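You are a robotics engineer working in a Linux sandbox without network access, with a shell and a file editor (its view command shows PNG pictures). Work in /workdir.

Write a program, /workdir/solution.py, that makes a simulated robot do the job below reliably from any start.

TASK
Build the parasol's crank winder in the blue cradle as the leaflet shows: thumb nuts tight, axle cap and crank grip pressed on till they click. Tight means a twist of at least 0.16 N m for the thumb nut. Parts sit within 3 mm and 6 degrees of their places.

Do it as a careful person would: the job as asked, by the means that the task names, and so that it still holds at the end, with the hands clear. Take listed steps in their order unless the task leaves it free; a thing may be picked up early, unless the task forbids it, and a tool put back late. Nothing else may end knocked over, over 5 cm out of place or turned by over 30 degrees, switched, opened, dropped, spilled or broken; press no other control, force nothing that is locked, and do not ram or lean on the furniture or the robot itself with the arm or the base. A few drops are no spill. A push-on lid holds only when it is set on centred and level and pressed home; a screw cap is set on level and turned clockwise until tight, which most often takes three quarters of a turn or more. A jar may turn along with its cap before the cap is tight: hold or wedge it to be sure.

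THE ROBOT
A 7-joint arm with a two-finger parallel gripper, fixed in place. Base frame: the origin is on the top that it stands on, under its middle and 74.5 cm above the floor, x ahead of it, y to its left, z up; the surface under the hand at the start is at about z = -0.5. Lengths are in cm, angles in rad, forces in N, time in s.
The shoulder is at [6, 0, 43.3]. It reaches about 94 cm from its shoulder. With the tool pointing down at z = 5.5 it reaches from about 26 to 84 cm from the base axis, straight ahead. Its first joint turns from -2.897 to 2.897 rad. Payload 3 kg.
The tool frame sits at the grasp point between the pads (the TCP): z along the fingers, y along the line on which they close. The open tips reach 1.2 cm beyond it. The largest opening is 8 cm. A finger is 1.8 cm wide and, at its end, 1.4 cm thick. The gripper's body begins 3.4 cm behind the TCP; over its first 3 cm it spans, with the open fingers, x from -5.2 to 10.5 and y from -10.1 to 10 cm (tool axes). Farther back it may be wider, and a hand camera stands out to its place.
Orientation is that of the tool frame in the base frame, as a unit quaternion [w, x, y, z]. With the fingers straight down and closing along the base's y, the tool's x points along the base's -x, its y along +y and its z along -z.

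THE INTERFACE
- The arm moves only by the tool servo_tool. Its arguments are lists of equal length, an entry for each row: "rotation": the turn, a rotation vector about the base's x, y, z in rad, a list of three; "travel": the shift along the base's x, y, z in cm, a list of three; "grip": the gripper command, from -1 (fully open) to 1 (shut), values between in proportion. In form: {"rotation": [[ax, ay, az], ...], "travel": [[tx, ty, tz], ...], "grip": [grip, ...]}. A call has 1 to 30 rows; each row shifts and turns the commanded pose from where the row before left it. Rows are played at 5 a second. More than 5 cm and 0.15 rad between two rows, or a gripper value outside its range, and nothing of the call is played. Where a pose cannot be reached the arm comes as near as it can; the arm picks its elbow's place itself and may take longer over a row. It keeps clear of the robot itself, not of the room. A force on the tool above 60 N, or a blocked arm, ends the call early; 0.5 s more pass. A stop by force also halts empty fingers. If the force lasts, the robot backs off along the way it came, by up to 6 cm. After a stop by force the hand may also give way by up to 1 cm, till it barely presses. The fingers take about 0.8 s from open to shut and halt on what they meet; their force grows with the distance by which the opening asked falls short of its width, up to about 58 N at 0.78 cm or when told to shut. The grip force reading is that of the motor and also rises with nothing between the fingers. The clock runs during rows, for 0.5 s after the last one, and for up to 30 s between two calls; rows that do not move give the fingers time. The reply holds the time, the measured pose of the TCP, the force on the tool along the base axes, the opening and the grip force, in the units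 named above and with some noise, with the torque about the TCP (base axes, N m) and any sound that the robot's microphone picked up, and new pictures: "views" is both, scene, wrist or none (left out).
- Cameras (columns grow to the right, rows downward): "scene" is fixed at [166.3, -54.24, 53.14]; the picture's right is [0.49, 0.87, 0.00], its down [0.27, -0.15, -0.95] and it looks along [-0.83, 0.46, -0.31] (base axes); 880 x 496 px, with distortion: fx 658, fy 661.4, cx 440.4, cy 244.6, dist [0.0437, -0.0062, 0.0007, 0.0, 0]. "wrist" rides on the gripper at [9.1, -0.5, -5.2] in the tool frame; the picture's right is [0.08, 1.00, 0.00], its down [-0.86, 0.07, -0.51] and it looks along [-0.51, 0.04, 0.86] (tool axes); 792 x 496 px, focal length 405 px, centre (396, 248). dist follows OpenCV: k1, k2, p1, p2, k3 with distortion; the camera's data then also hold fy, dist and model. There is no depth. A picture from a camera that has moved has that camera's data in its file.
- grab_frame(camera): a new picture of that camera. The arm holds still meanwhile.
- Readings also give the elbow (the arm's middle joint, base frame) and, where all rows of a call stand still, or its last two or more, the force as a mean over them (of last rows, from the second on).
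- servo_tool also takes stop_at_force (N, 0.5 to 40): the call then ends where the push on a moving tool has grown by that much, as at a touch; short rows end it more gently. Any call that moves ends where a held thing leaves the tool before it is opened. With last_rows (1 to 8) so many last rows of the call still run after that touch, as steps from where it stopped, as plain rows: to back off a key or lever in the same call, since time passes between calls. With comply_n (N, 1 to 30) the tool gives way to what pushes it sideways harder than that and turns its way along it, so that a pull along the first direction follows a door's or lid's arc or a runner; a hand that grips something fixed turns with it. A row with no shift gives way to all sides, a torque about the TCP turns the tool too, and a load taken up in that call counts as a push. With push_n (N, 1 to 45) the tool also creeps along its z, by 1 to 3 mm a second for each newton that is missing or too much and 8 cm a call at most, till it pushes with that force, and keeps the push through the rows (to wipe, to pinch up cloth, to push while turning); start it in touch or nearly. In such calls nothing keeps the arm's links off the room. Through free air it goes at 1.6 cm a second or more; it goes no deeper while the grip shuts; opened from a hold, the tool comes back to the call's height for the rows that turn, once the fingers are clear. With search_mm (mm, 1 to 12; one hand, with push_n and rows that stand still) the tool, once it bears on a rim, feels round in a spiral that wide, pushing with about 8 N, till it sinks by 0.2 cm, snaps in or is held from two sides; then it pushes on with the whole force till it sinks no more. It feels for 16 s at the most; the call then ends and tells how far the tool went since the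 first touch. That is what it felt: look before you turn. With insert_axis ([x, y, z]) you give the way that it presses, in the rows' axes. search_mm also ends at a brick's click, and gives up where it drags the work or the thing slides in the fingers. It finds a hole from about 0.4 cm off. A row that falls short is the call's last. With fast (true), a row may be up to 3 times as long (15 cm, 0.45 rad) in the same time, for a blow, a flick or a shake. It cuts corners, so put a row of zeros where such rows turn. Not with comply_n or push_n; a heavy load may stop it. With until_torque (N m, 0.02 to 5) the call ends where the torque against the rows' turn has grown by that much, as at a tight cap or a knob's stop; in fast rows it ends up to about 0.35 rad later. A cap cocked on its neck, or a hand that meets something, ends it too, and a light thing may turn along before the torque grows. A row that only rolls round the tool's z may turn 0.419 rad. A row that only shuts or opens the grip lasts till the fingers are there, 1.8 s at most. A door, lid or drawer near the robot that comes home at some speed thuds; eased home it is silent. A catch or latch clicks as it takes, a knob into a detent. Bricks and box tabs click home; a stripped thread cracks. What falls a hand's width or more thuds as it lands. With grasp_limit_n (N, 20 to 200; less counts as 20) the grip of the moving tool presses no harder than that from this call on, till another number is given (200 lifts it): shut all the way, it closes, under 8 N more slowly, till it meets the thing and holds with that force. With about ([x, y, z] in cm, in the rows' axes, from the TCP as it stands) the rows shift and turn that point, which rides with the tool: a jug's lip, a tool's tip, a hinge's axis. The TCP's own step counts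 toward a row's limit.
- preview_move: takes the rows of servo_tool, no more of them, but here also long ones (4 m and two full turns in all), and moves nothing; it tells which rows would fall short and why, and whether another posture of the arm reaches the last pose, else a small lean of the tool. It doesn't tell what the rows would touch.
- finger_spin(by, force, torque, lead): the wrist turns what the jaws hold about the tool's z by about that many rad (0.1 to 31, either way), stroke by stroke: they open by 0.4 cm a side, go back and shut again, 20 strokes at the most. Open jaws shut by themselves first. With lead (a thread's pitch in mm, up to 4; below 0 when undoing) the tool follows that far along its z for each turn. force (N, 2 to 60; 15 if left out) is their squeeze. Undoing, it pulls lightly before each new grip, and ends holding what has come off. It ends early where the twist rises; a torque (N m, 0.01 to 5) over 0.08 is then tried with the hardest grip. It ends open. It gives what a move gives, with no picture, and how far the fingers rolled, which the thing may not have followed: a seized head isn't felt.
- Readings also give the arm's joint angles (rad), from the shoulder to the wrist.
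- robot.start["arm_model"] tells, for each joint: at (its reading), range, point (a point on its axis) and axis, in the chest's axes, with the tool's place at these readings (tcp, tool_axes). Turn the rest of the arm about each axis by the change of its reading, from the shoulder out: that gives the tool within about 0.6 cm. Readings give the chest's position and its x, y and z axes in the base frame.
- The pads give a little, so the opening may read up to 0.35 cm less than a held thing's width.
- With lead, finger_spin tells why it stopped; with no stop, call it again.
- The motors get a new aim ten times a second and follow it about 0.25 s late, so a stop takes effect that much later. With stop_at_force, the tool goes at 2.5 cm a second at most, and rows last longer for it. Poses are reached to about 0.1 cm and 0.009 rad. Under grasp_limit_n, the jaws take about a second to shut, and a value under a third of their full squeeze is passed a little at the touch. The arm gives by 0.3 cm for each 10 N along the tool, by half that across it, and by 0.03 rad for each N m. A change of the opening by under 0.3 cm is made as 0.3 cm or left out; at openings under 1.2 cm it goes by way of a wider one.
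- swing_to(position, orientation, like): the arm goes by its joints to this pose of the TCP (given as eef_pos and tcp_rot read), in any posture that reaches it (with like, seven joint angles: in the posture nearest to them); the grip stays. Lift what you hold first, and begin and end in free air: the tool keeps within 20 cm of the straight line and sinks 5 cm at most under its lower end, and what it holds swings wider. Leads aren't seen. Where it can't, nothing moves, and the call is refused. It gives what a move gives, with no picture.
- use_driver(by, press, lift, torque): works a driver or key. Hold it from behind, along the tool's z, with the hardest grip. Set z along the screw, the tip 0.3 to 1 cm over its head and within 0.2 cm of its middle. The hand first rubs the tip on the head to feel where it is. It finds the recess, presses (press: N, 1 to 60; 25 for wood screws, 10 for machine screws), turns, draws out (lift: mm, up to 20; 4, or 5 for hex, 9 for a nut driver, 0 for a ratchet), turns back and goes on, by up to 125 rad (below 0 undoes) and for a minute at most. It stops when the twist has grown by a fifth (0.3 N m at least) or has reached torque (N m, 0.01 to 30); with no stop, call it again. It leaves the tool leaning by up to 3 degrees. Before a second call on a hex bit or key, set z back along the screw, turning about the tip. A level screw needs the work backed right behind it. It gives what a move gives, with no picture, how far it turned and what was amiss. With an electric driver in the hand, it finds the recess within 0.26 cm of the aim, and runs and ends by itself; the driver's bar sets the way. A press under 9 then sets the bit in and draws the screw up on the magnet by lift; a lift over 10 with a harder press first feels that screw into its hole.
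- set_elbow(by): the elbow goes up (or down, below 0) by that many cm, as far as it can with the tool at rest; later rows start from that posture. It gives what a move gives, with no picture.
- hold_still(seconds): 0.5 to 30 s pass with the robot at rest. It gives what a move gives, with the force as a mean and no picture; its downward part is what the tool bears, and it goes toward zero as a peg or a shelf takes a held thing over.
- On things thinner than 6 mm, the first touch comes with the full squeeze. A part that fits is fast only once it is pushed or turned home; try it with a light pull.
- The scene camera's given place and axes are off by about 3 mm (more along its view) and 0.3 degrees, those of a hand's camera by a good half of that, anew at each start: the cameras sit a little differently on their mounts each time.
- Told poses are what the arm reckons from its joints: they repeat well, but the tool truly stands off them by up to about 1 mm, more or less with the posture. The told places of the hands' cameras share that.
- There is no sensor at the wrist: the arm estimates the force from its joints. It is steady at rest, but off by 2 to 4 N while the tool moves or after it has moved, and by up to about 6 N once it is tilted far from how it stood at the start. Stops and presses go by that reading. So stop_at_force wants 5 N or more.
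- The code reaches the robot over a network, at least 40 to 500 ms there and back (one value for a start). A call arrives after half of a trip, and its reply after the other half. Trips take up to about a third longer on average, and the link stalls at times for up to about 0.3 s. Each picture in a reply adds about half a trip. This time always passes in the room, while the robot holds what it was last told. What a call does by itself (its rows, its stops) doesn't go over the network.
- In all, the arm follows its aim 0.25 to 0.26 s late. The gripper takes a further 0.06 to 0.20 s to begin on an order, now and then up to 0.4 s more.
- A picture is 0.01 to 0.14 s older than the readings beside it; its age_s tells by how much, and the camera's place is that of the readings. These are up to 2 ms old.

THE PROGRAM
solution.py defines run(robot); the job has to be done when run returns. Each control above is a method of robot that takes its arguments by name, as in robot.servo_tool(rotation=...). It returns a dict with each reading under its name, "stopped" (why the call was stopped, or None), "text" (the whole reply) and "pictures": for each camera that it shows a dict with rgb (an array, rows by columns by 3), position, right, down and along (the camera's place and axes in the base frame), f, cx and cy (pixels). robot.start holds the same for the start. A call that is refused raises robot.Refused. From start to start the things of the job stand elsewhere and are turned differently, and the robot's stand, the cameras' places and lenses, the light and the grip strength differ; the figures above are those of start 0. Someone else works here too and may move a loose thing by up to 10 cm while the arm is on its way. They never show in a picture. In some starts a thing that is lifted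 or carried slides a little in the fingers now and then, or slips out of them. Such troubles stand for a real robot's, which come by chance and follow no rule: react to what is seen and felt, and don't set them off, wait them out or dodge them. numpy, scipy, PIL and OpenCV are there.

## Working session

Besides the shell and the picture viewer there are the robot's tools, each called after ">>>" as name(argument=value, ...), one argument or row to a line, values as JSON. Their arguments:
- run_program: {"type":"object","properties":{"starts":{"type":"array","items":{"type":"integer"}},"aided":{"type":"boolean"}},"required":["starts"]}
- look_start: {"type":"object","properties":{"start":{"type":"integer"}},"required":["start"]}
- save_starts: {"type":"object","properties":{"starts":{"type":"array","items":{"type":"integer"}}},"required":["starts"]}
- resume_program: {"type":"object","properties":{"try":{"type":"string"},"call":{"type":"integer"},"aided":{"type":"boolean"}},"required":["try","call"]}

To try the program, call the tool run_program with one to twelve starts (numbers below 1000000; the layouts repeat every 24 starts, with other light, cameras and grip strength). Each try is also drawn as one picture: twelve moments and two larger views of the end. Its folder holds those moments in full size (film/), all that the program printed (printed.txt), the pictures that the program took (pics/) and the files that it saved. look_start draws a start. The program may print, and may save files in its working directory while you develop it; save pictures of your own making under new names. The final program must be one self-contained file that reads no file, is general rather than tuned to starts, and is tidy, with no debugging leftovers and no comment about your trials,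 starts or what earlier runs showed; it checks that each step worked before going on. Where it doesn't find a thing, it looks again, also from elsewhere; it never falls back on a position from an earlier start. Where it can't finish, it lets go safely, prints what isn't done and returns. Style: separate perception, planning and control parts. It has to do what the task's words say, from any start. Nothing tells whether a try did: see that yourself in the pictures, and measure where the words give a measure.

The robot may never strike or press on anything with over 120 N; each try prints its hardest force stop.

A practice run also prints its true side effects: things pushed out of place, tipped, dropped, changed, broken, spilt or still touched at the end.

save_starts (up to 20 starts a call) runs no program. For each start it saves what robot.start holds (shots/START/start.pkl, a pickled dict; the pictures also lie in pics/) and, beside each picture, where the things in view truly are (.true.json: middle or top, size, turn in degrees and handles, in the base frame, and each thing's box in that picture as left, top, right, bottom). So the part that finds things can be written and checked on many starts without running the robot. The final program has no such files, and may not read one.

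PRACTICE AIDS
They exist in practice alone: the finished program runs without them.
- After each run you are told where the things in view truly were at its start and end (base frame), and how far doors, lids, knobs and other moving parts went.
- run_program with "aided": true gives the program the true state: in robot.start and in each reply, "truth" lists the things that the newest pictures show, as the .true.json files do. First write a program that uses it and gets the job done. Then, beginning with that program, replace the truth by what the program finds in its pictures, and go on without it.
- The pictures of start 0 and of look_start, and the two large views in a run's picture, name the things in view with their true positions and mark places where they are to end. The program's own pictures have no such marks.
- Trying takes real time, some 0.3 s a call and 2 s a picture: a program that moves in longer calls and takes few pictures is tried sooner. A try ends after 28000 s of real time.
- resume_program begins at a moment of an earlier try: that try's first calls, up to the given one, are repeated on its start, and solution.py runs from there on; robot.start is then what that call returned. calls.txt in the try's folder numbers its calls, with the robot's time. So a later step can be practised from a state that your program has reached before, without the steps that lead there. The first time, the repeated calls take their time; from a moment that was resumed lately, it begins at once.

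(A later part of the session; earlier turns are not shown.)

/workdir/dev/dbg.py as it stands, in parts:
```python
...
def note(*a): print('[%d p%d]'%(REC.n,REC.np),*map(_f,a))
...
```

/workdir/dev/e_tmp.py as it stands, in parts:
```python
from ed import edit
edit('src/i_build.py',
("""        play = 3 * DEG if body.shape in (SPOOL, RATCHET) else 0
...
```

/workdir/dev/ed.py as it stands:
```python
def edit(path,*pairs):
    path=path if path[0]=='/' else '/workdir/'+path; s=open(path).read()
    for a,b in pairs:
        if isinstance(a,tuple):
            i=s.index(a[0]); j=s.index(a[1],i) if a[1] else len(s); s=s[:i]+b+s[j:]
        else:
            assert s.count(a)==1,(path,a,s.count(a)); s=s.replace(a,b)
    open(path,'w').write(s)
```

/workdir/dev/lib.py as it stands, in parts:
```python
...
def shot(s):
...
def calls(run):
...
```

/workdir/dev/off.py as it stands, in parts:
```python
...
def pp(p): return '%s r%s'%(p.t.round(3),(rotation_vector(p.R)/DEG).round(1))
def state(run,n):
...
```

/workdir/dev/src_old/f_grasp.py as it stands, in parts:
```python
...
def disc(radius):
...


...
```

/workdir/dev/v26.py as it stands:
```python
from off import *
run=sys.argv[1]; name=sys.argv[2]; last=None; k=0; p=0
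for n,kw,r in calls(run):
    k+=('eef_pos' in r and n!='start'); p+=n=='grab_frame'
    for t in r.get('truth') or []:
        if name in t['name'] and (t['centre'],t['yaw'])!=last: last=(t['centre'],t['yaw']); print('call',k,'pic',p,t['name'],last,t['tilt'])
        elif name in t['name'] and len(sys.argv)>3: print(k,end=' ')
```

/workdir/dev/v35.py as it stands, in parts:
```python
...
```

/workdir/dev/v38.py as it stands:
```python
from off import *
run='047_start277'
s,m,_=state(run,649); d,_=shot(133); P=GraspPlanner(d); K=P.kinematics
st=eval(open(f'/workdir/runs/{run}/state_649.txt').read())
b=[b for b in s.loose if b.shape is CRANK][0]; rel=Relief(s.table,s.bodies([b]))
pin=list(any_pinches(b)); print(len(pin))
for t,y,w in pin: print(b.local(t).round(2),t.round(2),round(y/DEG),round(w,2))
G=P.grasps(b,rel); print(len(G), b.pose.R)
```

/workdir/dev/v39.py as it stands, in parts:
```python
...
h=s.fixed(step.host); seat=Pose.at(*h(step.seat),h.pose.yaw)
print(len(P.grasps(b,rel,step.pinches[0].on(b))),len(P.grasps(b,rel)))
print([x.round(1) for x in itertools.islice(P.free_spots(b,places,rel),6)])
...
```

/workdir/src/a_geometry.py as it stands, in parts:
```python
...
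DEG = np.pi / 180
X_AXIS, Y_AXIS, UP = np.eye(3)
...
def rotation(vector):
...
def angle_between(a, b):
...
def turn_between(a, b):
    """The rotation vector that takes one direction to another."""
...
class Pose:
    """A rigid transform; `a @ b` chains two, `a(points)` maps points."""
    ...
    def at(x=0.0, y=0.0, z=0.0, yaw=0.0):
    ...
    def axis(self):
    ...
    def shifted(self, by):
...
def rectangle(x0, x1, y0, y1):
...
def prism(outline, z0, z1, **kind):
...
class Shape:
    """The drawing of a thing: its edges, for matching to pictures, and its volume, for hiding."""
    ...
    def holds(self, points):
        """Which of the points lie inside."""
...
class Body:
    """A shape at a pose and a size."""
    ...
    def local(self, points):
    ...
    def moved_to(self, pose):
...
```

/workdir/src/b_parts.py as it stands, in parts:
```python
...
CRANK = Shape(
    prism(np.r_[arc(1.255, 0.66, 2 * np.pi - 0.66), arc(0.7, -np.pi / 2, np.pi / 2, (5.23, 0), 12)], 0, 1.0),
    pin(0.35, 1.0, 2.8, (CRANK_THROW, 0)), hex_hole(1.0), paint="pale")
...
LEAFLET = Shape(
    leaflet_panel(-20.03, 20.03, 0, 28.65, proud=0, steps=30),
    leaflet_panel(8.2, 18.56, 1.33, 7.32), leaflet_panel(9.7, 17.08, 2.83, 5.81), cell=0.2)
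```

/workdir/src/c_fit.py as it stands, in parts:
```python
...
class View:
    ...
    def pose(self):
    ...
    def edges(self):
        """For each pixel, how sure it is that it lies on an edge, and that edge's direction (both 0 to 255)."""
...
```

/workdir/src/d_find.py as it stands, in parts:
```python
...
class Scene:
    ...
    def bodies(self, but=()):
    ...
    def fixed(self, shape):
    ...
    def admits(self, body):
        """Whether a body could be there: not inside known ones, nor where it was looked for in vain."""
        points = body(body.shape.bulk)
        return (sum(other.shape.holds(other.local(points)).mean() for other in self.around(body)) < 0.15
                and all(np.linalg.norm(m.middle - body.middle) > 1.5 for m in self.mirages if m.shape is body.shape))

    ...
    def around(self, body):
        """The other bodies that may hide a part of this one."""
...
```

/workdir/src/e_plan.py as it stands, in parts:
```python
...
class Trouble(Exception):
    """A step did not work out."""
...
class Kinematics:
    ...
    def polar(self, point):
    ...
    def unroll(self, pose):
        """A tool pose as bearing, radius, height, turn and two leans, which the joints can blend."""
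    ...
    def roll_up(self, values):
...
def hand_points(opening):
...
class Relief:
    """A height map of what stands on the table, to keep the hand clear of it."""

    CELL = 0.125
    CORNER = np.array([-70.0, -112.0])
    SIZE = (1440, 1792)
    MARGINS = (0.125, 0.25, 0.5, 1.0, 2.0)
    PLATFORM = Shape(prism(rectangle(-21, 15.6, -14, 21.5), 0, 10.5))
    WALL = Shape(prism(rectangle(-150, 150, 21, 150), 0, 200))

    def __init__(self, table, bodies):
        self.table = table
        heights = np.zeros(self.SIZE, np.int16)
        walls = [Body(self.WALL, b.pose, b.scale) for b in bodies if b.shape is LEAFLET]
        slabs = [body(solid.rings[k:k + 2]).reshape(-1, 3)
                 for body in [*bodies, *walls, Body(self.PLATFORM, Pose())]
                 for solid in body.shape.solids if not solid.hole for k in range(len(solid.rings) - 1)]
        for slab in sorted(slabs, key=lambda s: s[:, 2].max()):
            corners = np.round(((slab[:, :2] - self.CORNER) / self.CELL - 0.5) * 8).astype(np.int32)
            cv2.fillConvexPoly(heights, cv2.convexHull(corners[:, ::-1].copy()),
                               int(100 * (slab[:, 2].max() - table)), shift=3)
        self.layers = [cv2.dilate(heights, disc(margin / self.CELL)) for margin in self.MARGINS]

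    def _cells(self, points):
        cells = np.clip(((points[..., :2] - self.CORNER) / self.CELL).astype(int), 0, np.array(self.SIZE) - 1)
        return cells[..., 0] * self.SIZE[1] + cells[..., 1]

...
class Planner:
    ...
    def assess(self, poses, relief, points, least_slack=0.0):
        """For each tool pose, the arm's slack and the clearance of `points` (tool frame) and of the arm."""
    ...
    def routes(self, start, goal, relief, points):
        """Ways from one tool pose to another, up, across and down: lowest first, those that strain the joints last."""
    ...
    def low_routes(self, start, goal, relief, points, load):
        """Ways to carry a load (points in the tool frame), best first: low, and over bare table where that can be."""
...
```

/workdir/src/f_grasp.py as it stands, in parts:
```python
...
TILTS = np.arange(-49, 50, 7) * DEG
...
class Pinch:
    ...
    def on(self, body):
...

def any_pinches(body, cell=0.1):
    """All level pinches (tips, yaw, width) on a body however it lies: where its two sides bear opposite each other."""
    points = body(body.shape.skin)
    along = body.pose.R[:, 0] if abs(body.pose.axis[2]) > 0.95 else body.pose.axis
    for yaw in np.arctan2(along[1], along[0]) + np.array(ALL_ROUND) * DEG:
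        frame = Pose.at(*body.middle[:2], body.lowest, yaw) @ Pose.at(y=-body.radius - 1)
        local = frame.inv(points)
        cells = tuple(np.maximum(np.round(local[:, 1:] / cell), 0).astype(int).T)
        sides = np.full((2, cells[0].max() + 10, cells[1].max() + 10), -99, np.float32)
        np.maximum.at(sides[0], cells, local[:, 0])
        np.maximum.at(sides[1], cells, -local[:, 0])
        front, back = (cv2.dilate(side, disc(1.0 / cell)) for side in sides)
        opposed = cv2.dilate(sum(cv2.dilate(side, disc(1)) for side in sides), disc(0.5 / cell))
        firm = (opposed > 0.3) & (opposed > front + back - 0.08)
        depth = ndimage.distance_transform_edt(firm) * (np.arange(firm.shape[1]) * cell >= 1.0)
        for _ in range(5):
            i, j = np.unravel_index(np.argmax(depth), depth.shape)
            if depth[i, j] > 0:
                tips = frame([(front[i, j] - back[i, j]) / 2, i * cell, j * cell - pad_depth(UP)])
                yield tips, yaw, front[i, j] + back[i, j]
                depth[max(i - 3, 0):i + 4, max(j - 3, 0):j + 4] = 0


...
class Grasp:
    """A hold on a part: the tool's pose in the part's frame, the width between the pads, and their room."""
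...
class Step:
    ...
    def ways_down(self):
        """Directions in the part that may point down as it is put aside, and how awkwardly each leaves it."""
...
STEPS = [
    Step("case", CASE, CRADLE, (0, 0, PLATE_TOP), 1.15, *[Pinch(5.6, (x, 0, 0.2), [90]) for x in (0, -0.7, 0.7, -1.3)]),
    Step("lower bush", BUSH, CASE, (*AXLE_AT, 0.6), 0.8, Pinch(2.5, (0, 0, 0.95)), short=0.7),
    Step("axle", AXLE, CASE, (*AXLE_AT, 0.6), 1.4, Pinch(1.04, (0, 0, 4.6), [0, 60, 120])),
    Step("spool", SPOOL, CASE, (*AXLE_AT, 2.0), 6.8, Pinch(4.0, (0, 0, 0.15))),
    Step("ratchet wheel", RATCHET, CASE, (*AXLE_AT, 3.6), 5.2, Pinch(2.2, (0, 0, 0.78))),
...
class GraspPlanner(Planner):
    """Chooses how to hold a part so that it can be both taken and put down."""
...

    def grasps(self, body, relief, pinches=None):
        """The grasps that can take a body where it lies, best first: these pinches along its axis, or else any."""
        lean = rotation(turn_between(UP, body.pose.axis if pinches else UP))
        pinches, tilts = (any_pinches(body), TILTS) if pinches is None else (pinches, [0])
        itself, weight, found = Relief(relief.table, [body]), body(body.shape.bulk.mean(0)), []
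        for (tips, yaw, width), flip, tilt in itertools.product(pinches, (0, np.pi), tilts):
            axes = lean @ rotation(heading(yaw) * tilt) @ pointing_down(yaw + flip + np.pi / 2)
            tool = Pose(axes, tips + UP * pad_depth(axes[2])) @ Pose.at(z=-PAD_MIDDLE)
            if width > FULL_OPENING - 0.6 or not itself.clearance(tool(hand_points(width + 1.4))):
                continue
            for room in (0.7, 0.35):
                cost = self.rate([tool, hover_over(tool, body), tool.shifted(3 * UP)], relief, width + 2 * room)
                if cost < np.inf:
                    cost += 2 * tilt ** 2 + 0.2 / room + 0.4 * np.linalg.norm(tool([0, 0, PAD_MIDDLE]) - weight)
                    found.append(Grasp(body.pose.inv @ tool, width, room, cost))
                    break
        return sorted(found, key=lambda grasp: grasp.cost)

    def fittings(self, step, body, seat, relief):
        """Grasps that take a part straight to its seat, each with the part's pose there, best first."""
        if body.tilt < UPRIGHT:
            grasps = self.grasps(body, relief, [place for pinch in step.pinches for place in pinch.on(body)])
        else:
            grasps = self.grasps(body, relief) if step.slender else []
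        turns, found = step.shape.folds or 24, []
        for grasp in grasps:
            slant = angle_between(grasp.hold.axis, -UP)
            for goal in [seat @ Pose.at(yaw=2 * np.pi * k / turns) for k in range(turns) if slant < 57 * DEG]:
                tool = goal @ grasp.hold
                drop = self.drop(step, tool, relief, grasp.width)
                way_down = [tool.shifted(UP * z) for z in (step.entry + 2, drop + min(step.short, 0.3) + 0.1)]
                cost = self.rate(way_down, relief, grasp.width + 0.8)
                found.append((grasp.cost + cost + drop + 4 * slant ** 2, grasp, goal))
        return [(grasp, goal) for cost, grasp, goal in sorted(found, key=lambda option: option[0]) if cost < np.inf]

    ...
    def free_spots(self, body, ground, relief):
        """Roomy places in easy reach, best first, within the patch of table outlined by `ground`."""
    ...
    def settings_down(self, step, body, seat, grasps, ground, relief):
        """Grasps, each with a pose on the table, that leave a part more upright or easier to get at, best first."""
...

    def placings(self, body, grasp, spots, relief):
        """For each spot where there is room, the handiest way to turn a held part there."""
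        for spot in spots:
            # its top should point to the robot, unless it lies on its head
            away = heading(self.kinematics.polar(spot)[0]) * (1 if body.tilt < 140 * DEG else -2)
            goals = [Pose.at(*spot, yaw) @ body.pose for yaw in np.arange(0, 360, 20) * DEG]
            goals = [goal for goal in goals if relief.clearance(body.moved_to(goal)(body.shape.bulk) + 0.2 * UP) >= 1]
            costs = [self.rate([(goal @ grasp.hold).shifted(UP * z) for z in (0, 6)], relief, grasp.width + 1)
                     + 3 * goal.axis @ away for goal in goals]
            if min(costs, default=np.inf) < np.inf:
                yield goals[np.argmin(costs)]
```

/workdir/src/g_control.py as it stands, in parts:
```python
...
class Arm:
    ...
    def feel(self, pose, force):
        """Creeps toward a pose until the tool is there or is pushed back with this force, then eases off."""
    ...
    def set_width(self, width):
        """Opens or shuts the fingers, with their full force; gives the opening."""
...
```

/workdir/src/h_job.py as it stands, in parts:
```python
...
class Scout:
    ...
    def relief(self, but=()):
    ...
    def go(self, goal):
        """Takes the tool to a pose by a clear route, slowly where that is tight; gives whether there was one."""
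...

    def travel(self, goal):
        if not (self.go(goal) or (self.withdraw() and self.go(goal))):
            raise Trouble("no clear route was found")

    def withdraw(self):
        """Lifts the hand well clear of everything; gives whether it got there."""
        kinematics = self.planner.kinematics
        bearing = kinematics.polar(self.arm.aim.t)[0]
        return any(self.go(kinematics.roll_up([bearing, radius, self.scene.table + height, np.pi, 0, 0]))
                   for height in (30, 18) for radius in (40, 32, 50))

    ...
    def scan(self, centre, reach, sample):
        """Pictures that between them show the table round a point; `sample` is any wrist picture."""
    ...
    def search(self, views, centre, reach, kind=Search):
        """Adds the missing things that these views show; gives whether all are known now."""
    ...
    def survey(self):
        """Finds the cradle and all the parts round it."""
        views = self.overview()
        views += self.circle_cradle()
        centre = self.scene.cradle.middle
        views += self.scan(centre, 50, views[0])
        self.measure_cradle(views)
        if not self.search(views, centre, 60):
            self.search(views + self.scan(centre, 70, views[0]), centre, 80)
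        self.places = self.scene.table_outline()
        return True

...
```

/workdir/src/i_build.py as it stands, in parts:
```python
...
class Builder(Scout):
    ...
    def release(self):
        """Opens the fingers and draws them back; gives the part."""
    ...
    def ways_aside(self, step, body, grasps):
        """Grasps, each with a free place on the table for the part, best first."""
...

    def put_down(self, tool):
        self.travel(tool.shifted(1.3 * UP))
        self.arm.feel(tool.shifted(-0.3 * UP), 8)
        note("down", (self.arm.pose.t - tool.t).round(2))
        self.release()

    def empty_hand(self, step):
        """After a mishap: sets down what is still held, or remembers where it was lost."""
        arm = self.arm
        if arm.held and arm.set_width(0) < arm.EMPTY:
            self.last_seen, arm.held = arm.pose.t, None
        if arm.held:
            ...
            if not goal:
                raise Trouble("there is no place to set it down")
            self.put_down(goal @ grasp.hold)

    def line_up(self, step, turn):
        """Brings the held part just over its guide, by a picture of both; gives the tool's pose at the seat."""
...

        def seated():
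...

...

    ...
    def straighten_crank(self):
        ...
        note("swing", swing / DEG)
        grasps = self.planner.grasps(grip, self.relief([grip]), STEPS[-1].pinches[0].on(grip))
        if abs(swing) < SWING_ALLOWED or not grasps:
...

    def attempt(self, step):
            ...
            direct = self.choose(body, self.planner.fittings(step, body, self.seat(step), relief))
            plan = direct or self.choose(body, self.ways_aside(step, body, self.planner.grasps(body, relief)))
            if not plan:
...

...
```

```bash
cd /workdir/dev && cat > v40.py <<'E'
from off import *
run='047_start279'
s,m,held=state(run,694); C=calls(run); P=GraspPlanner(C[0][2]); K=P.kinematics
for i,(name,kw,r) in enumerate(C):
    if 686<=i<=699: print(i,name,np.round(r.get('joint angles',0),2))
del C
st=eval(open(f'/workdir/runs/{run}/state_694.txt').read()); places=np.array(st['places']); aim=Pose(rotation(st['aim'][0]),st['aim'][1])
rel=Relief(s.table,s.bodies()); step=STEPS[11]
h=s.fixed(step.host); seat=Pose.at(*h(step.seat),h.pose.yaw); print(pp(held.pose))
b=held.moved_to(aim@held.pose)
for g,goal in itertools.islice(P.settings_down(step,b,seat,[Grasp(held.pose.inv,1.82,0,0)],places,rel),3):
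    T=(goal@g.hold).shifted(1.3*UP); hull=np.concatenate([hand_points(1.82),held(held.shape.bulk),held(held.shape.edges[::3,0])])
    print(pp(goal),K.unroll(T),P.assess([T.shifted(UP*z) for z in range(-1,30,2)],rel,hull),len(list(P.routes(aim,T,rel,hull))),len(list(P.low_routes(aim,T,rel,hull,held(held.shape.bulk)))))
E
python3 v40.py
```

```text
686 servo_tool [ 1.22  0.84 -0.34  2.59 -0.84 -0.48 -0.17]
687 preview_move 0
688 servo_tool [ 1.17  0.7  -0.32  2.65 -0.91 -0.4  -0.15]
689 servo_tool [ 0.48 -0.26  0.61  2.7   0.24  0.67 -0.18]
690 set_elbow [ 0.48 -0.26  0.61  2.7   0.24  0.67 -0.18]
691 swing_to [ 1.02 -0.21  0.04  2.7   0.02  0.65 -0.02]
692 servo_tool [ 1.02 -0.21  0.04  2.7   0.02  0.65 -0.02]
693 preview_move 0
694 servo_tool [ 0.99 -0.22  0.07  2.7   0.03  0.66 -0.02]
695 servo_tool [ 0.99 -0.21  0.07  2.7   0.03  0.65 -0.02]
696 preview_move 0
697 servo_tool [ 1.02 -0.21  0.04  2.7   0.02  0.66 -0.01]
698 servo_tool [ 1.02 -0.21  0.04  2.7   0.02  0.65 -0.01]
699 preview_move 0
[0.603 0.003 1.338] r[ 139.3 -106.9   -8.5]
[ 4.018 39.519 -0.331] r[  0.   0. 160.] [ 1.623 39.128  2.371  6.144  0.017  0.121] (array([0.843, 1.   , 1.   , 1.   , 1.   , 1.   , 1.   , 1.   , 1.   , 1.   , 1.   , 1.   , 1.   , 1.   , 1.   , 1.   ]), array([0.25, 0.25, 0.25, 0.25, 0.25, 0.25, 0.25, 0.25, 0.25, 0.25, 0.25, 0.25, 0.25, 0.25, 0.25, 0.25])) 0 0
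[44.018  3.519 -0.331] r[  0.   0. -20.] [ 0.103 38.252  2.371  4.522  0.12  -0.023] (array([1.   , 1.   , 0.832, 0.836, 0.696, 1.   , 1.   , 1.   , 1.   , 1.   , 1.   , 1.   , 1.   , 1.   , 1.   , 1.   ]), array([2., 2., 2., 2., 2., 2., 2., 2., 2., 2., 2., 2., 2., 2., 2., 2.])) 19 13
[64.018 31.519 -0.331] r[0. 0. 0.] [ 0.504 66.118  2.371  4.47   0.119 -0.029] (array([1., 1., 1., 1., 1., 1., 1., 1., 1., 1., 1., 1., 1., 1., 1., 1.]), array([2., 2., 2., 2., 2., 2., 2., 2., 2., 2., 2., 2., 2., 2., 2., 2.])) 20 13
```

```bash
cd /workdir; cat dev/build.py
```

```text
import glob,sys
parts=[open(f).read().rstrip('\n') for f in sorted(glob.glob('/workdir/src/*.py'))]
s='\n\n\n'.join(parts)+'\n'
for f in sys.argv[1:]:
    if '=' in f: s+='\n'+f+'\n'
    elif ':' in f: s+='\nBASE='+f.split(':')[1]+'\nSTATE='+open('/workdir/runs/%s/state_%s.txt'%tuple(f.split(':'))).read()+'\n'
    else: s+='\n\n'+open(f'/workdir/dev/{f}.py').read()
compile(s,'solution.py','exec')
open('/workdir/solution.py','w').write(s)
```

```bash
cd /workdir/dev && python3 - <<'E'
from ed import edit
edit('src/e_plan.py',
("    WALL = Shape(prism(rectangle(-150, 150, 21, 150), 0, 200))\n","    WALL = np.c_[rectangle(-150, 150, 20, 150), np.full(4, 200)]  # behind the leaflet, with its margin\n"),
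(("        walls = [Body(self.WALL","    def _cells("),'''        slabs = [body(solid.rings[k:k + 2]).reshape(-1, 3) for body in [*bodies, Body(self.PLATFORM, Pose())]
                 for solid in body.shape.solids if not solid.hole for k in range(len(solid.rings) - 1)]
        for slab in sorted(slabs, key=lambda s: s[:, 2].max()):
            self._draw(heights, slab)
        self.layers = [cv2.dilate(heights, disc(margin / self.CELL)) for margin in self.MARGINS]
        for layer, leaflet in itertools.product(self.layers, [body for body in bodies if body.shape is LEAFLET]):
            self._draw(layer, leaflet(self.WALL))

    def _draw(self, heights, slab):
        corners = np.round(((slab[:, :2] - self.CORNER) / self.CELL - 0.5) * 8).astype(np.int32)
        cv2.fillConvexPoly(heights, cv2.convexHull(corners[:, ::-1].copy()),
                           int(100 * (slab[:, 2].max() - self.table)), shift=3)

'''))
edit('src/f_grasp.py',
('''def any_pinches(body, cell=0.1):
    """All level pinches (tips, yaw, width) on a body however it lies: where its two sides bear opposite each other."""
''','''def any_pinches(body, askew, cell=0.1):
    """All level pinches (tips, yaw, width) on a body however it lies, whose two contacts are at most so far askew."""
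'''),
("sum(cv2.dilate(side, disc(1)) for side in sides)","sum(cv2.dilate(side, disc(askew / 2 / cell)) for side in sides)"),
(("    def grasps(self, body, relief, pinches=None):","        itself, weight, found"),'''    def any_grasps(self, body, relief):
        """The grasps that can take a body however it lies, best first; askew ones only if there are no others."""
        found = (self.grasps(body, relief, any_pinches(body, askew), UP, TILTS) for askew in (0.2, 0.6, 1.0))
        return next(filter(None, found), [])

    def grasps(self, body, relief, pinches, axis, tilts=(0,)):
        """The grasps with these pinches that can take a body, best first: the tool along an axis, or tilted from it."""
        lean = rotation(turn_between(UP, axis))
'''),
('''            grasps = self.grasps(body, relief, [place for pinch in step.pinches for place in pinch.on(body)])
''','''            pinches = [place for pinch in step.pinches for place in pinch.on(body)]
            grasps = self.grasps(body, relief, pinches, body.pose.axis)
'''),
("self.grasps(body, relief) if step.slender","self.any_grasps(body, relief) if step.slender"),
('''    def placings(self''','''    def lettings_go(self, body, hull, ground, relief):
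        """Tool poses that leave a held part on the table, with the fingers straight down, however it comes to lie."""
        for spot in self.free_spots(body, ground, relief):
            tool = self.kinematics.roll_up([*self.kinematics.polar(spot), 0, np.pi, 0, 0])
            yield tool.shifted(UP * (relief.table - tool(hull)[:, 2].min()))

    def placings(self'''))
edit('src/h_job.py',
('''    def travel(self, goal):
        if not (self.go(goal) or (self.withdraw() and self.go(goal))):
            raise Trouble("no clear route was found")
''','''    def travel(self, goal, others=()):
        """Takes the tool to a pose, or else to the first of some others that a route leads to; gives that pose."""
        if self.go(goal):
            return goal
        self.withdraw()
        for pose in itertools.chain([goal], others):
            if self.go(pose):
                return pose
        raise Trouble("no clear route was found")
'''),
('''            self.search(views + self.scan(centre, 70, views[0]), centre, 80)
        self.places''','''            views += self.scan(centre, 70, views[0])
            if not self.search(views, centre, 80):
                self.search(views, centre, 14, FallenSearch)
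        self.places'''))
edit('src/i_build.py',
(("    def put_down(self, tool):","    def line_up("),'''    def put_down(self, tools):
        """Sets the held part on the table, at the first of these tool poses that can be got to."""
        above = (tool.shifted(1.3 * UP) for tool in tools)
        tool = self.travel(next(above), above)
        self.arm.feel(tool.shifted(-1.6 * UP), 8)
        note("down", (self.arm.pose.t - tool.t + 1.3 * UP).round(2))
        self.release()

    def empty_hand(self, step):
        """After a mishap: sets down what is still held, or remembers where it was lost."""
        arm = self.arm
        if arm.held and arm.set_width(0) < arm.EMPTY:
            self.last_seen, arm.held = arm.pose.t, None
        for body in arm.load:
            grasp = Grasp(arm.held.pose.inv, arm.opening, 0, 0)
            handy = (goal @ grasp.hold for _, goal in self.ways_aside(step, body, [grasp]))
            anyhow = self.planner.lettings_go(body, arm.hull, np.array(self.places), self.relief())
            self.put_down(itertools.islice(itertools.chain(handy, anyhow), 12))

'''),
("self.planner.grasps(grip, self.relief([grip]), STEPS[-1].pinches[0].on(grip))","self.planner.grasps(grip, self.relief([grip]), STEPS[-1].pinches[0].on(grip), UP)"),
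("self.planner.grasps(body, relief)))","self.planner.any_grasps(body, relief)))"))
edit('src/d_find.py',
('''        """Whether a body could be there: not inside known ones, nor where it was looked for in vain."""
        points = body(body.shape.bulk)
        return (sum(other.shape.holds(other.local(points)).mean() for other in self.around(body)) < 0.15
''','''        """Whether a body could be there: not inside known ones, in the air, or where it was looked for in vain."""
        def sunk(depth):
            points = body(body.shape.bulk) - depth * UP
            return sum(other.shape.holds(other.local(points)).mean() for other in self.around(body))

        return (sunk(0) < 0.15 and (body.lowest < self.table + 1.2 or any(map(sunk, (0.4, 0.8, 1.2, 1.6))))
'''))
E
sed -i 's/P\.grasps(b,rel)/P.any_grasps(b,rel)/g' v32.py v38.py v39.py v35.py; grep -n "grasps(" plan_all.py dbg.py rec.py; cat plan_all.py
```

```text
plan_all.py:22:            o=f[0] if f else next(P.settings_down(step,b,seat,P.grasps(b,rel),places,rel),None)
plan_all.py:23:            if not o: out.append(nm(b)+' STUCK g%d s%d'%(len(P.grasps(b,rel)),len(list(P.free_spots(b,places,rel))))); break
plan_all.py:28:            if k==2 and not f: print(b.pose.axis,P.kinematics.polar(b.middle),sorted({round(angle_between(q.hold.axis,-UP)/DEG) for q in P.grasps(b,rel)}))
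from off import *
N={'green winder case':CASE,'brass bush':BUSH,'hex axle':AXLE,'cord spool':SPOOL,'ratchet wheel':RATCHET,'red pawl':PAWL,'green hood':HOOD,'crank arm':CRANK,'thumb nut':NUT,'red axle cap':CAP,'crank grip':GRIP,'wooden axle block':BLOCK}
print({k:len(s.rests) for k,s in SHAPES.items() if k not in('CRADLE','LEAFLET')})
for st in map(int,sys.argv[1:]):
    d,T=shot(st); LAY=pickle.load(open('/workdir/dev/layouts.pkl','rb'))[st%24]
    t=[t for t in LAY if 'case' in t['name']][0]; sc=t['size'][0]/13.6; z=t['foot_top_z'][0]
    V=[View(d['pictures'][k],Mount()) for k in('wrist','scene')]
    c=[p for v in V for p,a,b in blue_patches(v,z+0.8) if abs(a/19/sc-1)<0.15 and abs(b/11/sc-1)<0.25]
    if not c: print(st,'no cradle'); continue
    s=Scene(); t=[t for t in LAY if t['name']=='leaflet'][0]
    s.leaflet=Body(LEAFLET,Pose.at(*t['centre'][:2],z,t['yaw']*DEG)@Pose.at(y=-t['size'][1]/2),t['size'][0]/40)
    p=c[0]; p=p@Pose.at(yaw=np.pi*(p.R[:,0]@s.leaflet.pose.R[:,0]<0)); s.cradle=Body(CRADLE,p,sc)
    for t in LAY:
        if t['name'] in N:
            sh=N[t['name']]; r=sh.rests[1 if sh is GRIP else 0]
            s.loose.append(Body(sh,Pose.at(*t['centre'][:2],z+0.4*sc*(sh is AXLE),t['yaw']*DEG)@Pose(r.R,r.t*sc),sc))
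    P=GraspPlanner(d); places=np.array(s.table_outline()); out=[]; t0=time.time()
    for step in STEPS:
        b=[b for b in s.loose if b.shape is step.shape][-1]; h=s.fixed(step.host); seat=Pose.at(*h(step.seat),h.pose.yaw); s.loose.remove(b); rel=Relief(z,s.bodies())
        for k in range(3):
            f=P.fittings(step,b,seat,rel)
            o=f[0] if f else next(P.settings_down(step,b,seat,P.grasps(b,rel),places,rel),None)
            if not o: out.append(nm(b)+' STUCK g%d s%d'%(len(P.grasps(b,rel)),len(list(P.free_spots(b,places,rel))))); break
            g,goal=o; held=b.moved_to(g.hold.inv); hull=np.r_[hand_points(g.width),held(b.shape.bulk)]
            a,e=b.pose@g.hold,(goal@g.hold).shifted(UP*(step.entry*sc*bool(f)+1.2))
            if not next(P.low_routes(a,e,rel,hull,held(b.shape.bulk)),None): out.append(nm(b)+(' high' if next(P.routes(a,e,rel,hull),None) else ' NOROUTE'))
            if out and 'NOROUTE' in out[-1]: print(P.kinematics.unroll(a),P.kinematics.unroll(e),P.assess([a.shifted(UP*k) for k in (0,2,5,10)]+[e.shifted(UP*k) for k in (0,3)],rel,hull)); out.append('')
            if k==2 and not f: print(b.pose.axis,P.kinematics.polar(b.middle),sorted({round(angle_between(q.hold.axis,-UP)/DEG) for q in P.grasps(b,rel)}))
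            tl=lambda p:round(angle_between((p@g.hold).axis,-UP)/DEG)
            if not f or step.shape is GRIP: out.append('%s%s(%d,%d)'%(nm(b).lower(),'!'*bool(f),tl(b.pose),tl(goal)))
            if f: break
            b=b.moved_to(goal)
        else: out.append(nm(b)+' LOOP')
        s.built.append(b.moved_to(seat))
    print(st,'%.2f r%.0f'%(sc,P.kinematics.polar(p.t)[1]),s.leaflet.pose.inv(p.t)[:2].round(),'%.0fs'%(time.time()-t0),*out,flush=True)
```

```bash
cd /workdir/dev && python3 - <<'E'
from ed import edit
edit('src/h_job.py',
(("    def travel(self, goal, others=()):","    def withdraw("),'''    def travel(self, goal):
        self.travel_to_any([goal])

    def travel_to_any(self, goals):
        """Takes the tool to the first of these poses that a route leads to; gives that pose."""
        for k, goal in enumerate(goals):
            if self.go(goal) or (k == 0 and self.withdraw() and self.go(goal)):
                return goal
        raise Trouble("no clear route was found")

'''))
edit('src/i_build.py',
('''        above = (tool.shifted(1.3 * UP) for tool in tools)
        tool = self.travel(next(above), above)
''','''        tool = self.travel_to_any(tool.shifted(1.3 * UP) for tool in tools)
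'''),
("self.put_down(goal @ grasp.hold)","self.put_down([goal @ grasp.hold])"))
E
sed -i 's/P\.grasps(b,rel)/P.any_grasps(b,rel)/g' plan_all.py
cat > v38.py <<'E'
from off import *
run='047_start277'
s,m,_=state(run,649); d,_=shot(133); P=GraspPlanner(d); K=P.kinematics
st=eval(open(f'/workdir/runs/{run}/state_649.txt').read()); places=np.array(st['places'])
b=[b for b in s.loose if b.shape is CRANK][0]; rel=Relief(s.table,s.bodies([b])); step=STEPS[10]
h=s.fixed(step.host); seat=Pose.at(*h(step.seat),h.pose.yaw)
for a in (.6,1.):
  pin=list(any_pinches(b,a)); print(a,len(pin),len(P.grasps(b,rel,pin,UP,TILTS)))
  for t,y,w in pin:
    if w<3 and a<1: print(b.local(t).round(2),t.round(2),round(y/DEG),round(w,2))
G=P.any_grasps(b,rel); print(len(G), s.admits(b))
for g,goal in itertools.islice(P.settings_down(step,b,seat,G,places,rel),2): print(g.width,pp(g.hold),b.moved_to(goal).tilt/DEG,goal.t)
E
python3 v38.py; (python3 plan_all.py 0 1 2 27 4 5 6 7 > /tmp/p1 & python3 plan_all.py 8 9 10 11 12 13 14 15 > /tmp/p2 & python3 plan_all.py 112 17 18 19 20 21 22 23 > /tmp/p3; wait; cat /tmp/p1 /tmp/p2 /tmp/p3 | grep -v CASE.:)
```

```text
0.6 12 0
[ 3.39 -0.6   0.96] [47.36 15.29  0.71] -37 1.78
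[ 2.36 -0.55  0.92] [46.65 14.45  0.71] -37 1.82
[ 3.03 -0.43  0.83] [47.11 14.98  0.91] -37 1.78
[ 2.14 -0.91  1.19] [46.52 14.29  0.21] -37 1.84
[ 3.18 -0.89  1.18] [47.23 15.14  0.31] -37 1.78
[5.4  0.04 3.1 ] [50.49 15.54  0.01] 68 0.95
[-0.54 -0.96  0.69] [44.33 12.38  0.31] 98 2.79
1.0 60 37
37 True
0.6926209 [ 0.099  2.475 -0.75 ] r[ 45.5 -72.9 117.7] 59.99999999999998 [67.41  10.497  3.306]
0.6926209 [ 0.099  2.475 -0.75 ] r[ 45.5 -72.9 117.7] 59.99999999999998 [71.41  16.497  3.306]
0 1.00 r53 [ -2. -21.] 32s case(28,28) nut(35,35) crank(0,0) grip(7,7) grip!(28,55)
1 1.07 r44 [ -7. -22.] 31s case(35,35) bush(14,14) hood(0,0) grip(14,14) grip!(28,56)
2 1.01 r48 [ -6. -21.] 16s pawl(0,0) hood(14,14) grip!(35,50)
27 1.00 r46 [ -0. -20.] 16s spool(14,14) hood(21,21) grip!(28,55)
4 1.07 r47 [  1. -22.] 22s ratchet(21,21) crank(14,14) grip(14,14) grip!(28,55)
5 1.08 r46 [ -0. -19.] 25s case(14,14) nut(21,21) grip(7,7) grip!(28,55)
6 1.01 r50 [ -2. -21.] 20s hood(21,21) crank(7,7) cap(42,42) grip!(28,55)
7 1.07 r43 [ -1. -19.] 34s bush(7,7) ratchet(14,14) hood(14,14) nut(14,14) bush(7,7) grip!(49,34)
8 1.00 r52 [  8. -21.] 35s bush(21,21) pawl(35,35) bush(14,14) crank(14,14) cap(35,35) grip!(35,48)
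9 0.97 r52 [ -3. -21.] 27s bush(35,35) hood(21,21) grip(0,0) grip!(28,56)
10 0.99 r56 [ -9. -21.] 21s case(28,28) pawl(0,0) grip(7,7) grip!(28,56)
11 0.93 r52 [ -3. -21.] 31s bush(14,14) spool(14,14) pawl(7,7) grip(7,7) grip!(28,56)
12 1.08 r48 [ -2. -18.] 32s case(21,21) pawl(0,0) hood(14,14) crank(14,14) grip(7,7) grip!(28,55)
13 1.07 r44 [  3. -20.] 10s cap(42,42) grip!(35,50)
14 1.06 r52 [ -7. -22.] 30s spool(14,14) hood(7,7) crank(28,28) grip(0,0) grip!(28,56)
15 1.00 r37 [ -4. -20.] 24s bush(14,14) pawl(21,21) nut(21,21) cap(7,7) grip(7,7) grip!(28,55)
112 0.93 r51 [ -0. -21.] 19s hood(14,14) grip(21,21) grip!(28,55)
17 0.95 r43 [ -4. -16.] 25s pawl(0,0) hood(7,7) nut(14,14) bush(21,21) crank(28,28) grip!(28,56)
18 1.07 r48 [ -0. -17.] 21s bush(14,14) cap(21,21) grip!(42,41)
19 0.94 r44 [ -6. -19.] 38s case(0,0) spool(0,0) hood(0,0) bush(14,14) grip(14,14) grip!(28,55)
20 1.07 r48 [ -0. -21.] 31s hood(35,35) nut(14,14) crank(0,0) grip(7,7) grip!(28,55)
21 1.03 r46 [  4. -22.] 16s pawl(7,7) crank(21,21) grip!(28,55)
22 0.97 r52 [  2. -20.] 22s case(21,21) bush(14,14) nut(14,14) grip!(28,56)
23 1.00 r44 [  1. -17.] 22s case(14,14) grip(0,0) grip!(28,56)
```

```bash
cd /workdir && python3 dev/build.py 047_start277:649 TRIES=8 dbg rec
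```

```text
(no output)
```

>>> resume_program(
  try="047_start277",
  call=649,
  aided=true,
)

```text
start 277: the program ran to its end; ended at 1322 s after 167 calls; force stops 0; side effects: none; picture: runs/048_start277/film.png
truly, at the start (base frame, cm): green winder case middle [77.2, 22.0, 3.3], turned 103.0 degrees; brass bush middle [42.4, 36.8, 0.6], turned 34.0 degrees; hex axle middle [58.3, 31.6, 4.7], turned -154.0 degrees; cord spool middle [11.3, 37.6, 0.7], turned -26.0 degrees; ratchet wheel middle [35.6, 8.2, 0.5], turned -167.0 degrees; red pawl middle [44.0, 3.2, 0.4], turned 4.0 degrees; green hood middle [22.6, 28.7, 2.5], turned 104.0 degrees; brass bush middle [54.6, 15.2, 0.6], turned -48.0 degrees; crank arm middle [47.8, 14.1, 0.8], turned 57.0 degrees; thumb nut middle [30.3, 17.1, 0.5], turned 179.0 degrees; thumb nut middle [45.2, 32.3, 0.5], turned 8.0 degrees; red axle cap middle [19.4, 10.8, 0.6], turned 46.0 degrees; crank grip middle [71.4, 42.2, 1.0], turned 138.0 degrees; wooden axle block middle [58.3, 31.6, 1.2], turned 47.0 degrees; leaflet middle [37.6, 51.4, 13.7], turned 7.0 degrees
truly, at the end (base frame, cm): green winder case middle [43.7, 22.1, 4.2], turned 7.0 degrees; brass bush middle [43.1, 21.9, 7.4], turned 51.0 degrees; hex axle middle [43.1, 22.0, 5.7], turned -174.0 degrees; green hood middle [43.7, 22.0, 4.8], turned 7.0 degrees; crank arm middle [64.7, 10.2, 0.5], turned -7.0 degrees; thumb nut middle [37.7, 21.4, 7.2], turned -27.0 degrees; thumb nut middle [49.6, 22.8, 7.2], turned 155.0 degrees; red axle cap middle [19.4, 10.8, 0.6], turned 46.0 degrees; crank grip middle [71.4, 42.2, 1.0], turned 138.0 degrees; wooden axle block middle [58.3, 31.5, 1.2], turned 47.0 degrees
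[93 p25] ===== withdrawal STATE 813
real 151 cpu 31 pics 25 mem 446
```

```bash
cd /workdir && cut -c1-200 runs/048_start277/log.txt; cd dev; python3 v26.py 048_start277 "crank arm"
```

```text
[0 p1] ===== survey []
[0 p1] ===== crank arm STATE 650
[2 p3] measure 0.56 0.66 moved [-0.01 -0.02  0.06] tilt 129.00 low 0.00
[2 p3] aside [-0.1   2.47 -0.68] r[ 52.4 -74.8 116.8] tilt 28.00 [67.41 10.5   3.31] r[  56.9  -59.4 -140.4]
[8 p4] closed 0.00 want 0.90 [ 0.02 -0.05 -0.02] r[0.1 0.1 0.3]
crank arm: the fingers did not get a proper hold
[10 p4] ===== crank arm STATE 668
[13 p6] measure 0.52 0.62 moved [-0.01 -0.03  0.03] tilt 128.85 low 0.01
[13 p6] aside [-0.65  2.18  0.02] r[ 52.4 -75.  116.6] tilt 28.00 [67.07 11.44  3.31] r[  61.4  -45.1 -124. ]
[20 p7] closed 0.00 want 2.19 [ 0.03  0.02 -0.04] r[0.2 0.1 0.2]
crank arm: the fingers did not get a proper hold
[22 p7] ===== crank arm STATE 689
[24 p9] measure 0.41 0.48 moved [-0.03  0.22 -0.12] tilt 123.06 low -0.20
[24 p9] aside [-0.08  2.62 -0.45] r[ 66.2 -81.5  97.2] tilt 35.00 [67.44 10.48  2.45] r[  38.6  -40.4 -151.2]
[28 p10] closed 0.00 want 0.97 [-0.01  0.    0.05] r[ 0.2 -0.   0. ]
crank arm: the fingers did not get a proper hold
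[30 p10] ===== crank arm STATE 705
[33 p12] measure 0.53 0.63 moved [-0.08  0.13  0.05] tilt 129.33 low 0.04
[33 p12] aside [ 0.19  2.37 -0.78] r[ 48.3 -77.1 132.6] tilt 28.00 [66.86 10.87  5.15] r[  91.3  -40.2 -130.3]
[39 p13] closed 0.00 want 0.61 [ 0.01 -0.03  0.07] r[ 0.3 -0.1  0.4]
crank arm: the fingers did not get a proper hold
[41 p13] ===== crank arm STATE 725
[44 p15] measure 0.50 0.58 moved [ 0.08 -0.59 -0.4 ] tilt 165.25 low -0.18
[44 p15] aside [-0.23  0.24 -0.3 ] r[-10.5  -6.3 150.1] tilt 7.00 [61.78 10.29  1.39] r[-171.8   13.1  -24.8]
[50 p16] closed 2.37 want 2.77 [ 0.   -0.06 -0.02] r[-0.2 -0.1 -0.1]
[53 p16] down [0.02 0.07 0.04]
[55 p16] ===== crank arm STATE 748
[58 p18] measure 0.57 0.67 moved [ 0.1   0.16 -0.  ] tilt 163.66 low 0.02
[58 p18] aside [3.31 0.03 0.21] r[-25.6  -0.4 178.1] tilt 0.00 [61.78 10.29  1.39] r[-171.8   13.1  -24.8]
[64 p19] closed 1.54 want 1.61 [ 0.01  0.03 -0.01] r[0.1 0.3 0.3]
[67 p19] down [0.01 0.04 0.04]
[69 p19] ===== crank arm STATE 771
[71 p21] measure 0.57 0.67 moved [ 0.03 -0.03 -0.12] tilt 163.46 low -0.09
[71 p21] aside [3.31 0.03 0.23] r[-25.8  -2.2 177.9] tilt 0.00 [61.78 10.29  1.39] r[-171.8   13.1  -24.8]
[75 p22] closed 1.54 want 1.62 [-0.02  0.01 -0.03] r[-0.2  0.2 -0.2]
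[78 p22] down [0.02 0.05 0.04]
[80 p22] ===== crank arm STATE 791
[82 p24] measure 0.57 0.67 moved [-0.03  0.01 -0.08] tilt 163.66 low -0.07
[82 p24] aside [3.31 0.03 0.21] r[-25.5  -1.9 178. ] tilt 0.00 [61.78 10.29  1.39] r[-171.8   13.1  -24.8]
[88 p25] closed 1.54 want 1.62 [ 0.02  0.03 -0.07] r[-0.1 -0.  -0.1]
[91 p25] down [0.01 0.02 0.08]
Stopped: gave up on the crank arm. Not fitted: ['crank arm', 'axle cap', 'crank grip']
[93 p25] ===== withdrawal STATE 813
real 151 cpu 31 pics 25 mem 446
call 0 pic 0 crank arm ([47.2, 14.1, 0.8], 50.0) 130
call 20 pic 7 crank arm ([47.1, 14.3, 0.9], 45.0) 128
call 21 pic 7 crank arm ([47.1, 14.3, 0.8], 45.0) 131
call 39 pic 13 crank arm ([47.3, 13.6, 0.5], 36.0) 164
call 50 pic 16 crank arm ([47.3, 13.8, 0.5], 36.0) 163
call 51 pic 16 crank arm ([47.3, 13.8, 3.5], 36.0) 163
call 52 pic 16 crank arm ([64.8, 10.2, 1.9], -10.0) 160
call 53 pic 16 crank arm ([64.8, 10.2, 0.6], -10.0) 160
call 54 pic 16 crank arm ([64.8, 10.3, 0.5], -7.0) 164
call 65 pic 19 crank arm ([64.9, 10.3, 1.7], -7.0) 164
call 66 pic 19 crank arm ([64.7, 10.0, 1.7], -10.0) 163
call 67 pic 19 crank arm ([64.7, 10.1, 0.6], -10.0) 163
call 68 pic 19 crank arm ([64.7, 10.1, 0.5], -8.0) 164
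call 75 pic 22 crank arm ([64.7, 10.1, 0.5], -7.0) 164
call 76 pic 22 crank arm ([64.7, 10.1, 1.7], -7.0) 164
call 77 pic 22 crank arm ([64.6, 10.1, 1.8], -10.0) 162
call 78 pic 22 crank arm ([64.6, 10.1, 0.6], -10.0) 162
call 79 pic 22 crank arm ([64.6, 10.2, 0.5], -7.0) 164
call 89 pic 25 crank arm ([64.7, 10.2, 1.8], -7.0) 164
call 90 pic 25 crank arm ([64.6, 10.1, 1.8], -9.0) 162
call 91 pic 25 crank arm ([64.7, 10.1, 0.6], -9.0) 162
call 92 pic 25 crank arm ([64.7, 10.2, 0.5], -7.0) 164
```

```bash
cd /workdir/dev && cat > v41.py <<'E'
from off import *
run='048_start277'
s,m,_=state(run,791); d,_=shot(133); P=GraspPlanner(d); K=P.kinematics
st=eval(open(f'/workdir/runs/{run}/state_791.txt').read()); places=np.array(st['places'])
body=b=[b for b in s.loose if b.shape is CRANK][0]; relief=rel=Relief(s.table,s.bodies([b])); step=STEPS[10]
h=s.fixed(step.host); seat=Pose.at(*h(step.seat),h.pose.yaw)
print([(r.R[2].round(2)) for r in CRANK.rests], b.pose.R, s.scale)
grasps=P.any_grasps(b,rel); print(len(grasps))
downs, awkwardness = step.ways_down()
corners = body.shape.edges[:, 0] * body.scale
depths, options = (corners[ConvexHull(corners).vertices] @ downs.T).max(0), []
for grasp in grasps:
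    hand = grasp.hold(hand_points(grasp.width + 1))
    fall = np.maximum((hand[ConvexHull(hand).vertices] @ downs.T).max(0) + 0.08 - depths, 0)
    _, sideways, ahead = (downs @ grasp.hold.R).T
    costs = grasp.cost + awkwardness + 6 * fall + 6 * np.abs(sideways) + 1 - ahead
    costs[(ahead < np.cos(56 * DEG)) | (fall > 0.7)] = np.inf
    k = np.argmin(costs); options.append((costs[k],grasp,k,ahead[k],sideways[k]))
seen=set()
for c,g,k,a,sd in sorted(options,key=lambda o:o[0]):
    key=(round(angle_between((b.pose@g.hold).axis,-UP)/DEG),tuple(abs(g.hold.R[:,1]).round(1)),tuple(g.hold.axis.round(1)))
    if key in seen: continue
    seen.add(key); print('%.1f'%c,'w%.1f'%g.width,g.hold.t.round(1),key[0],'y',g.hold.R[:,1].round(1),'z',g.hold.axis.round(2),'down',downs[k].round(2),'%.1f'%awkwardness[k])
    if len(seen)>28: break
E
python3 v41.py
```

```text
[array([0., 0., 1.]), array([-0.11,  0.99,  0.  ]), array([-0.11, -0.99,  0.  ]), array([ 0.2 ,  0.48, -0.86]), array([ 0.2 , -0.48, -0.86]), array([ 0.27, -0.12, -0.95])] [[ 0.948 -0.133  0.289]
 [-0.162 -0.983  0.081]
 [ 0.274 -0.124 -0.954]] 1.068130391916909
344
18.0 w1.6 [ 6.1 -0.1 -0.2] 35 y [-0.   1.  -0.1] z [-0.78  0.08  0.63] down [-0.94  0.19 -0.28] 13.6
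23.9 w2.8 [0.5 0.1 0.2] 0 y [ 0.2 -0.9  0.2] z [-0.27  0.12  0.95] down [-0.27  0.12  0.95] 22.7
23.9 w2.8 [ 0.5 -0.   0.2] 0 y [ 0.  -1.   0.1] z [-0.27  0.12  0.95] down [-0.27  0.12  0.95] 22.7
23.9 w2.8 [0.5 0.1 0.2] 7 y [ 0.2 -0.9  0.2] z [-0.16  0.16  0.97] down [-0.27  0.12  0.95] 22.7
23.9 w2.8 [0.6 0.1 0.2] 7 y [ 0.2 -0.9  0.2] z [-0.38  0.09  0.92] down [-0.27  0.12  0.95] 22.7
24.0 w2.8 [ 0.4 -0.1  0.2] 0 y [-0.2 -1.   0.1] z [-0.27  0.12  0.95] down [-0.27  0.12  0.95] 22.7
24.0 w2.8 [ 0.5 -0.   0.2] 7 y [ 0.  -1.   0.1] z [-0.15  0.13  0.98] down [-0.27  0.12  0.95] 22.7
24.0 w2.8 [ 0.5 -0.   0.2] 7 y [ 0.  -1.   0.1] z [-0.39  0.12  0.91] down [-0.27  0.12  0.95] 22.7
24.0 w2.8 [ 0.4 -0.1  0.2] 7 y [-0.2 -1.   0.1] z [-0.16  0.1   0.98] down [-0.27  0.12  0.95] 22.7
24.0 w2.8 [ 0.5 -0.1  0.2] 7 y [-0.2 -1.   0.1] z [-0.38  0.15  0.91] down [-0.27  0.12  0.95] 22.7
24.1 w2.8 [0.6 0.1 0.2] 14 y [ 0.2 -0.9  0.2] z [-0.49  0.05  0.87] down [-0.27  0.12  0.95] 22.7
24.1 w2.8 [0.5 0.  0.1] 14 y [-0.2  0.9 -0.2] z [-0.04  0.19  0.98] down [-0.27  0.12  0.95] 22.7
24.1 w2.8 [ 0.4 -0.   0.1] 14 y [ 0.  -1.   0.1] z [-0.03  0.13  0.99] down [-0.27  0.12  0.95] 22.7
24.1 w2.8 [ 0.6 -0.   0.2] 14 y [ 0.  -1.   0.1] z [-0.5   0.11  0.86] down [-0.27  0.12  0.95] 22.7
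24.1 w2.8 [ 0.4 -0.1  0.1] 14 y [-0.2 -1.   0.1] z [-0.04  0.07  1.  ] down [-0.27  0.12  0.95] 22.7
24.1 w2.8 [ 0.5 -0.2  0.2] 14 y [-0.2 -1.   0.1] z [-0.49  0.17  0.85] down [-0.27  0.12  0.95] 22.7
24.2 w2.9 [-0.1 -0.3 -0.3] 0 y [ 0.5 -0.8  0.2] z [-0.27  0.12  0.95] down [-0.27  0.12  0.95] 22.7
24.2 w2.7 [-0.   0.  -0.8] 0 y [-0.5 -0.9 -0. ] z [-0.27  0.12  0.95] down [-0.27  0.12  0.95] 22.7
24.2 w2.9 [-0.1 -0.3 -0.4] 7 y [-0.5  0.8 -0.2] z [-0.17  0.19  0.97] down [-0.27  0.12  0.95] 22.7
24.2 w2.9 [-0.  -0.3 -0.3] 7 y [ 0.5 -0.8  0.2] z [-0.37  0.06  0.93] down [-0.27  0.12  0.95] 22.7
24.2 w2.8 [0.7 0.1 0.2] 21 y [ 0.2 -0.9  0.2] z [-0.59  0.01  0.81] down [-0.27  0.12  0.95] 22.7
24.2 w2.7 [-0.   0.1 -0.8] 7 y [-0.5 -0.9 -0. ] z [-0.17  0.07  0.98] down [-0.27  0.12  0.95] 22.7
24.2 w2.7 [ 0.   0.  -0.8] 7 y [-0.5 -0.9 -0. ] z [-0.37  0.18  0.91] down [-0.27  0.12  0.95] 22.7
24.3 w2.8 [ 0.6 -0.   0.2] 21 y [ 0.  -1.   0.1] z [-0.6   0.1   0.79] down [-0.27  0.12  0.95] 22.7
24.3 w2.9 [-0.4 -0.7 -0.1] 7 y [-0.7  0.7 -0.3] z [-0.19  0.21  0.96] down [-0.2   0.48  0.86] 20.8
24.3 w2.8 [ 0.4 -0.   0.1] 21 y [ 0.  -1.   0.1] z [0.09 0.13 0.99] down [-0.27  0.12  0.95] 22.7
24.3 w2.8 [ 0.6 -0.2  0.2] 21 y [-0.2 -1.   0.1] z [-0.59  0.2   0.78] down [-0.27  0.12  0.95] 22.7
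24.3 w2.9 [-0.4 -0.6 -0. ] 0 y [-0.7  0.7 -0.3] z [-0.27  0.12  0.95] down [-0.27  0.12  0.95] 22.7
24.3 w2.9 [-0.1 -0.3 -0.4] 14 y [-0.5  0.8 -0.2] z [-0.06  0.25  0.97] down [-0.27  0.12  0.95] 22.7
```

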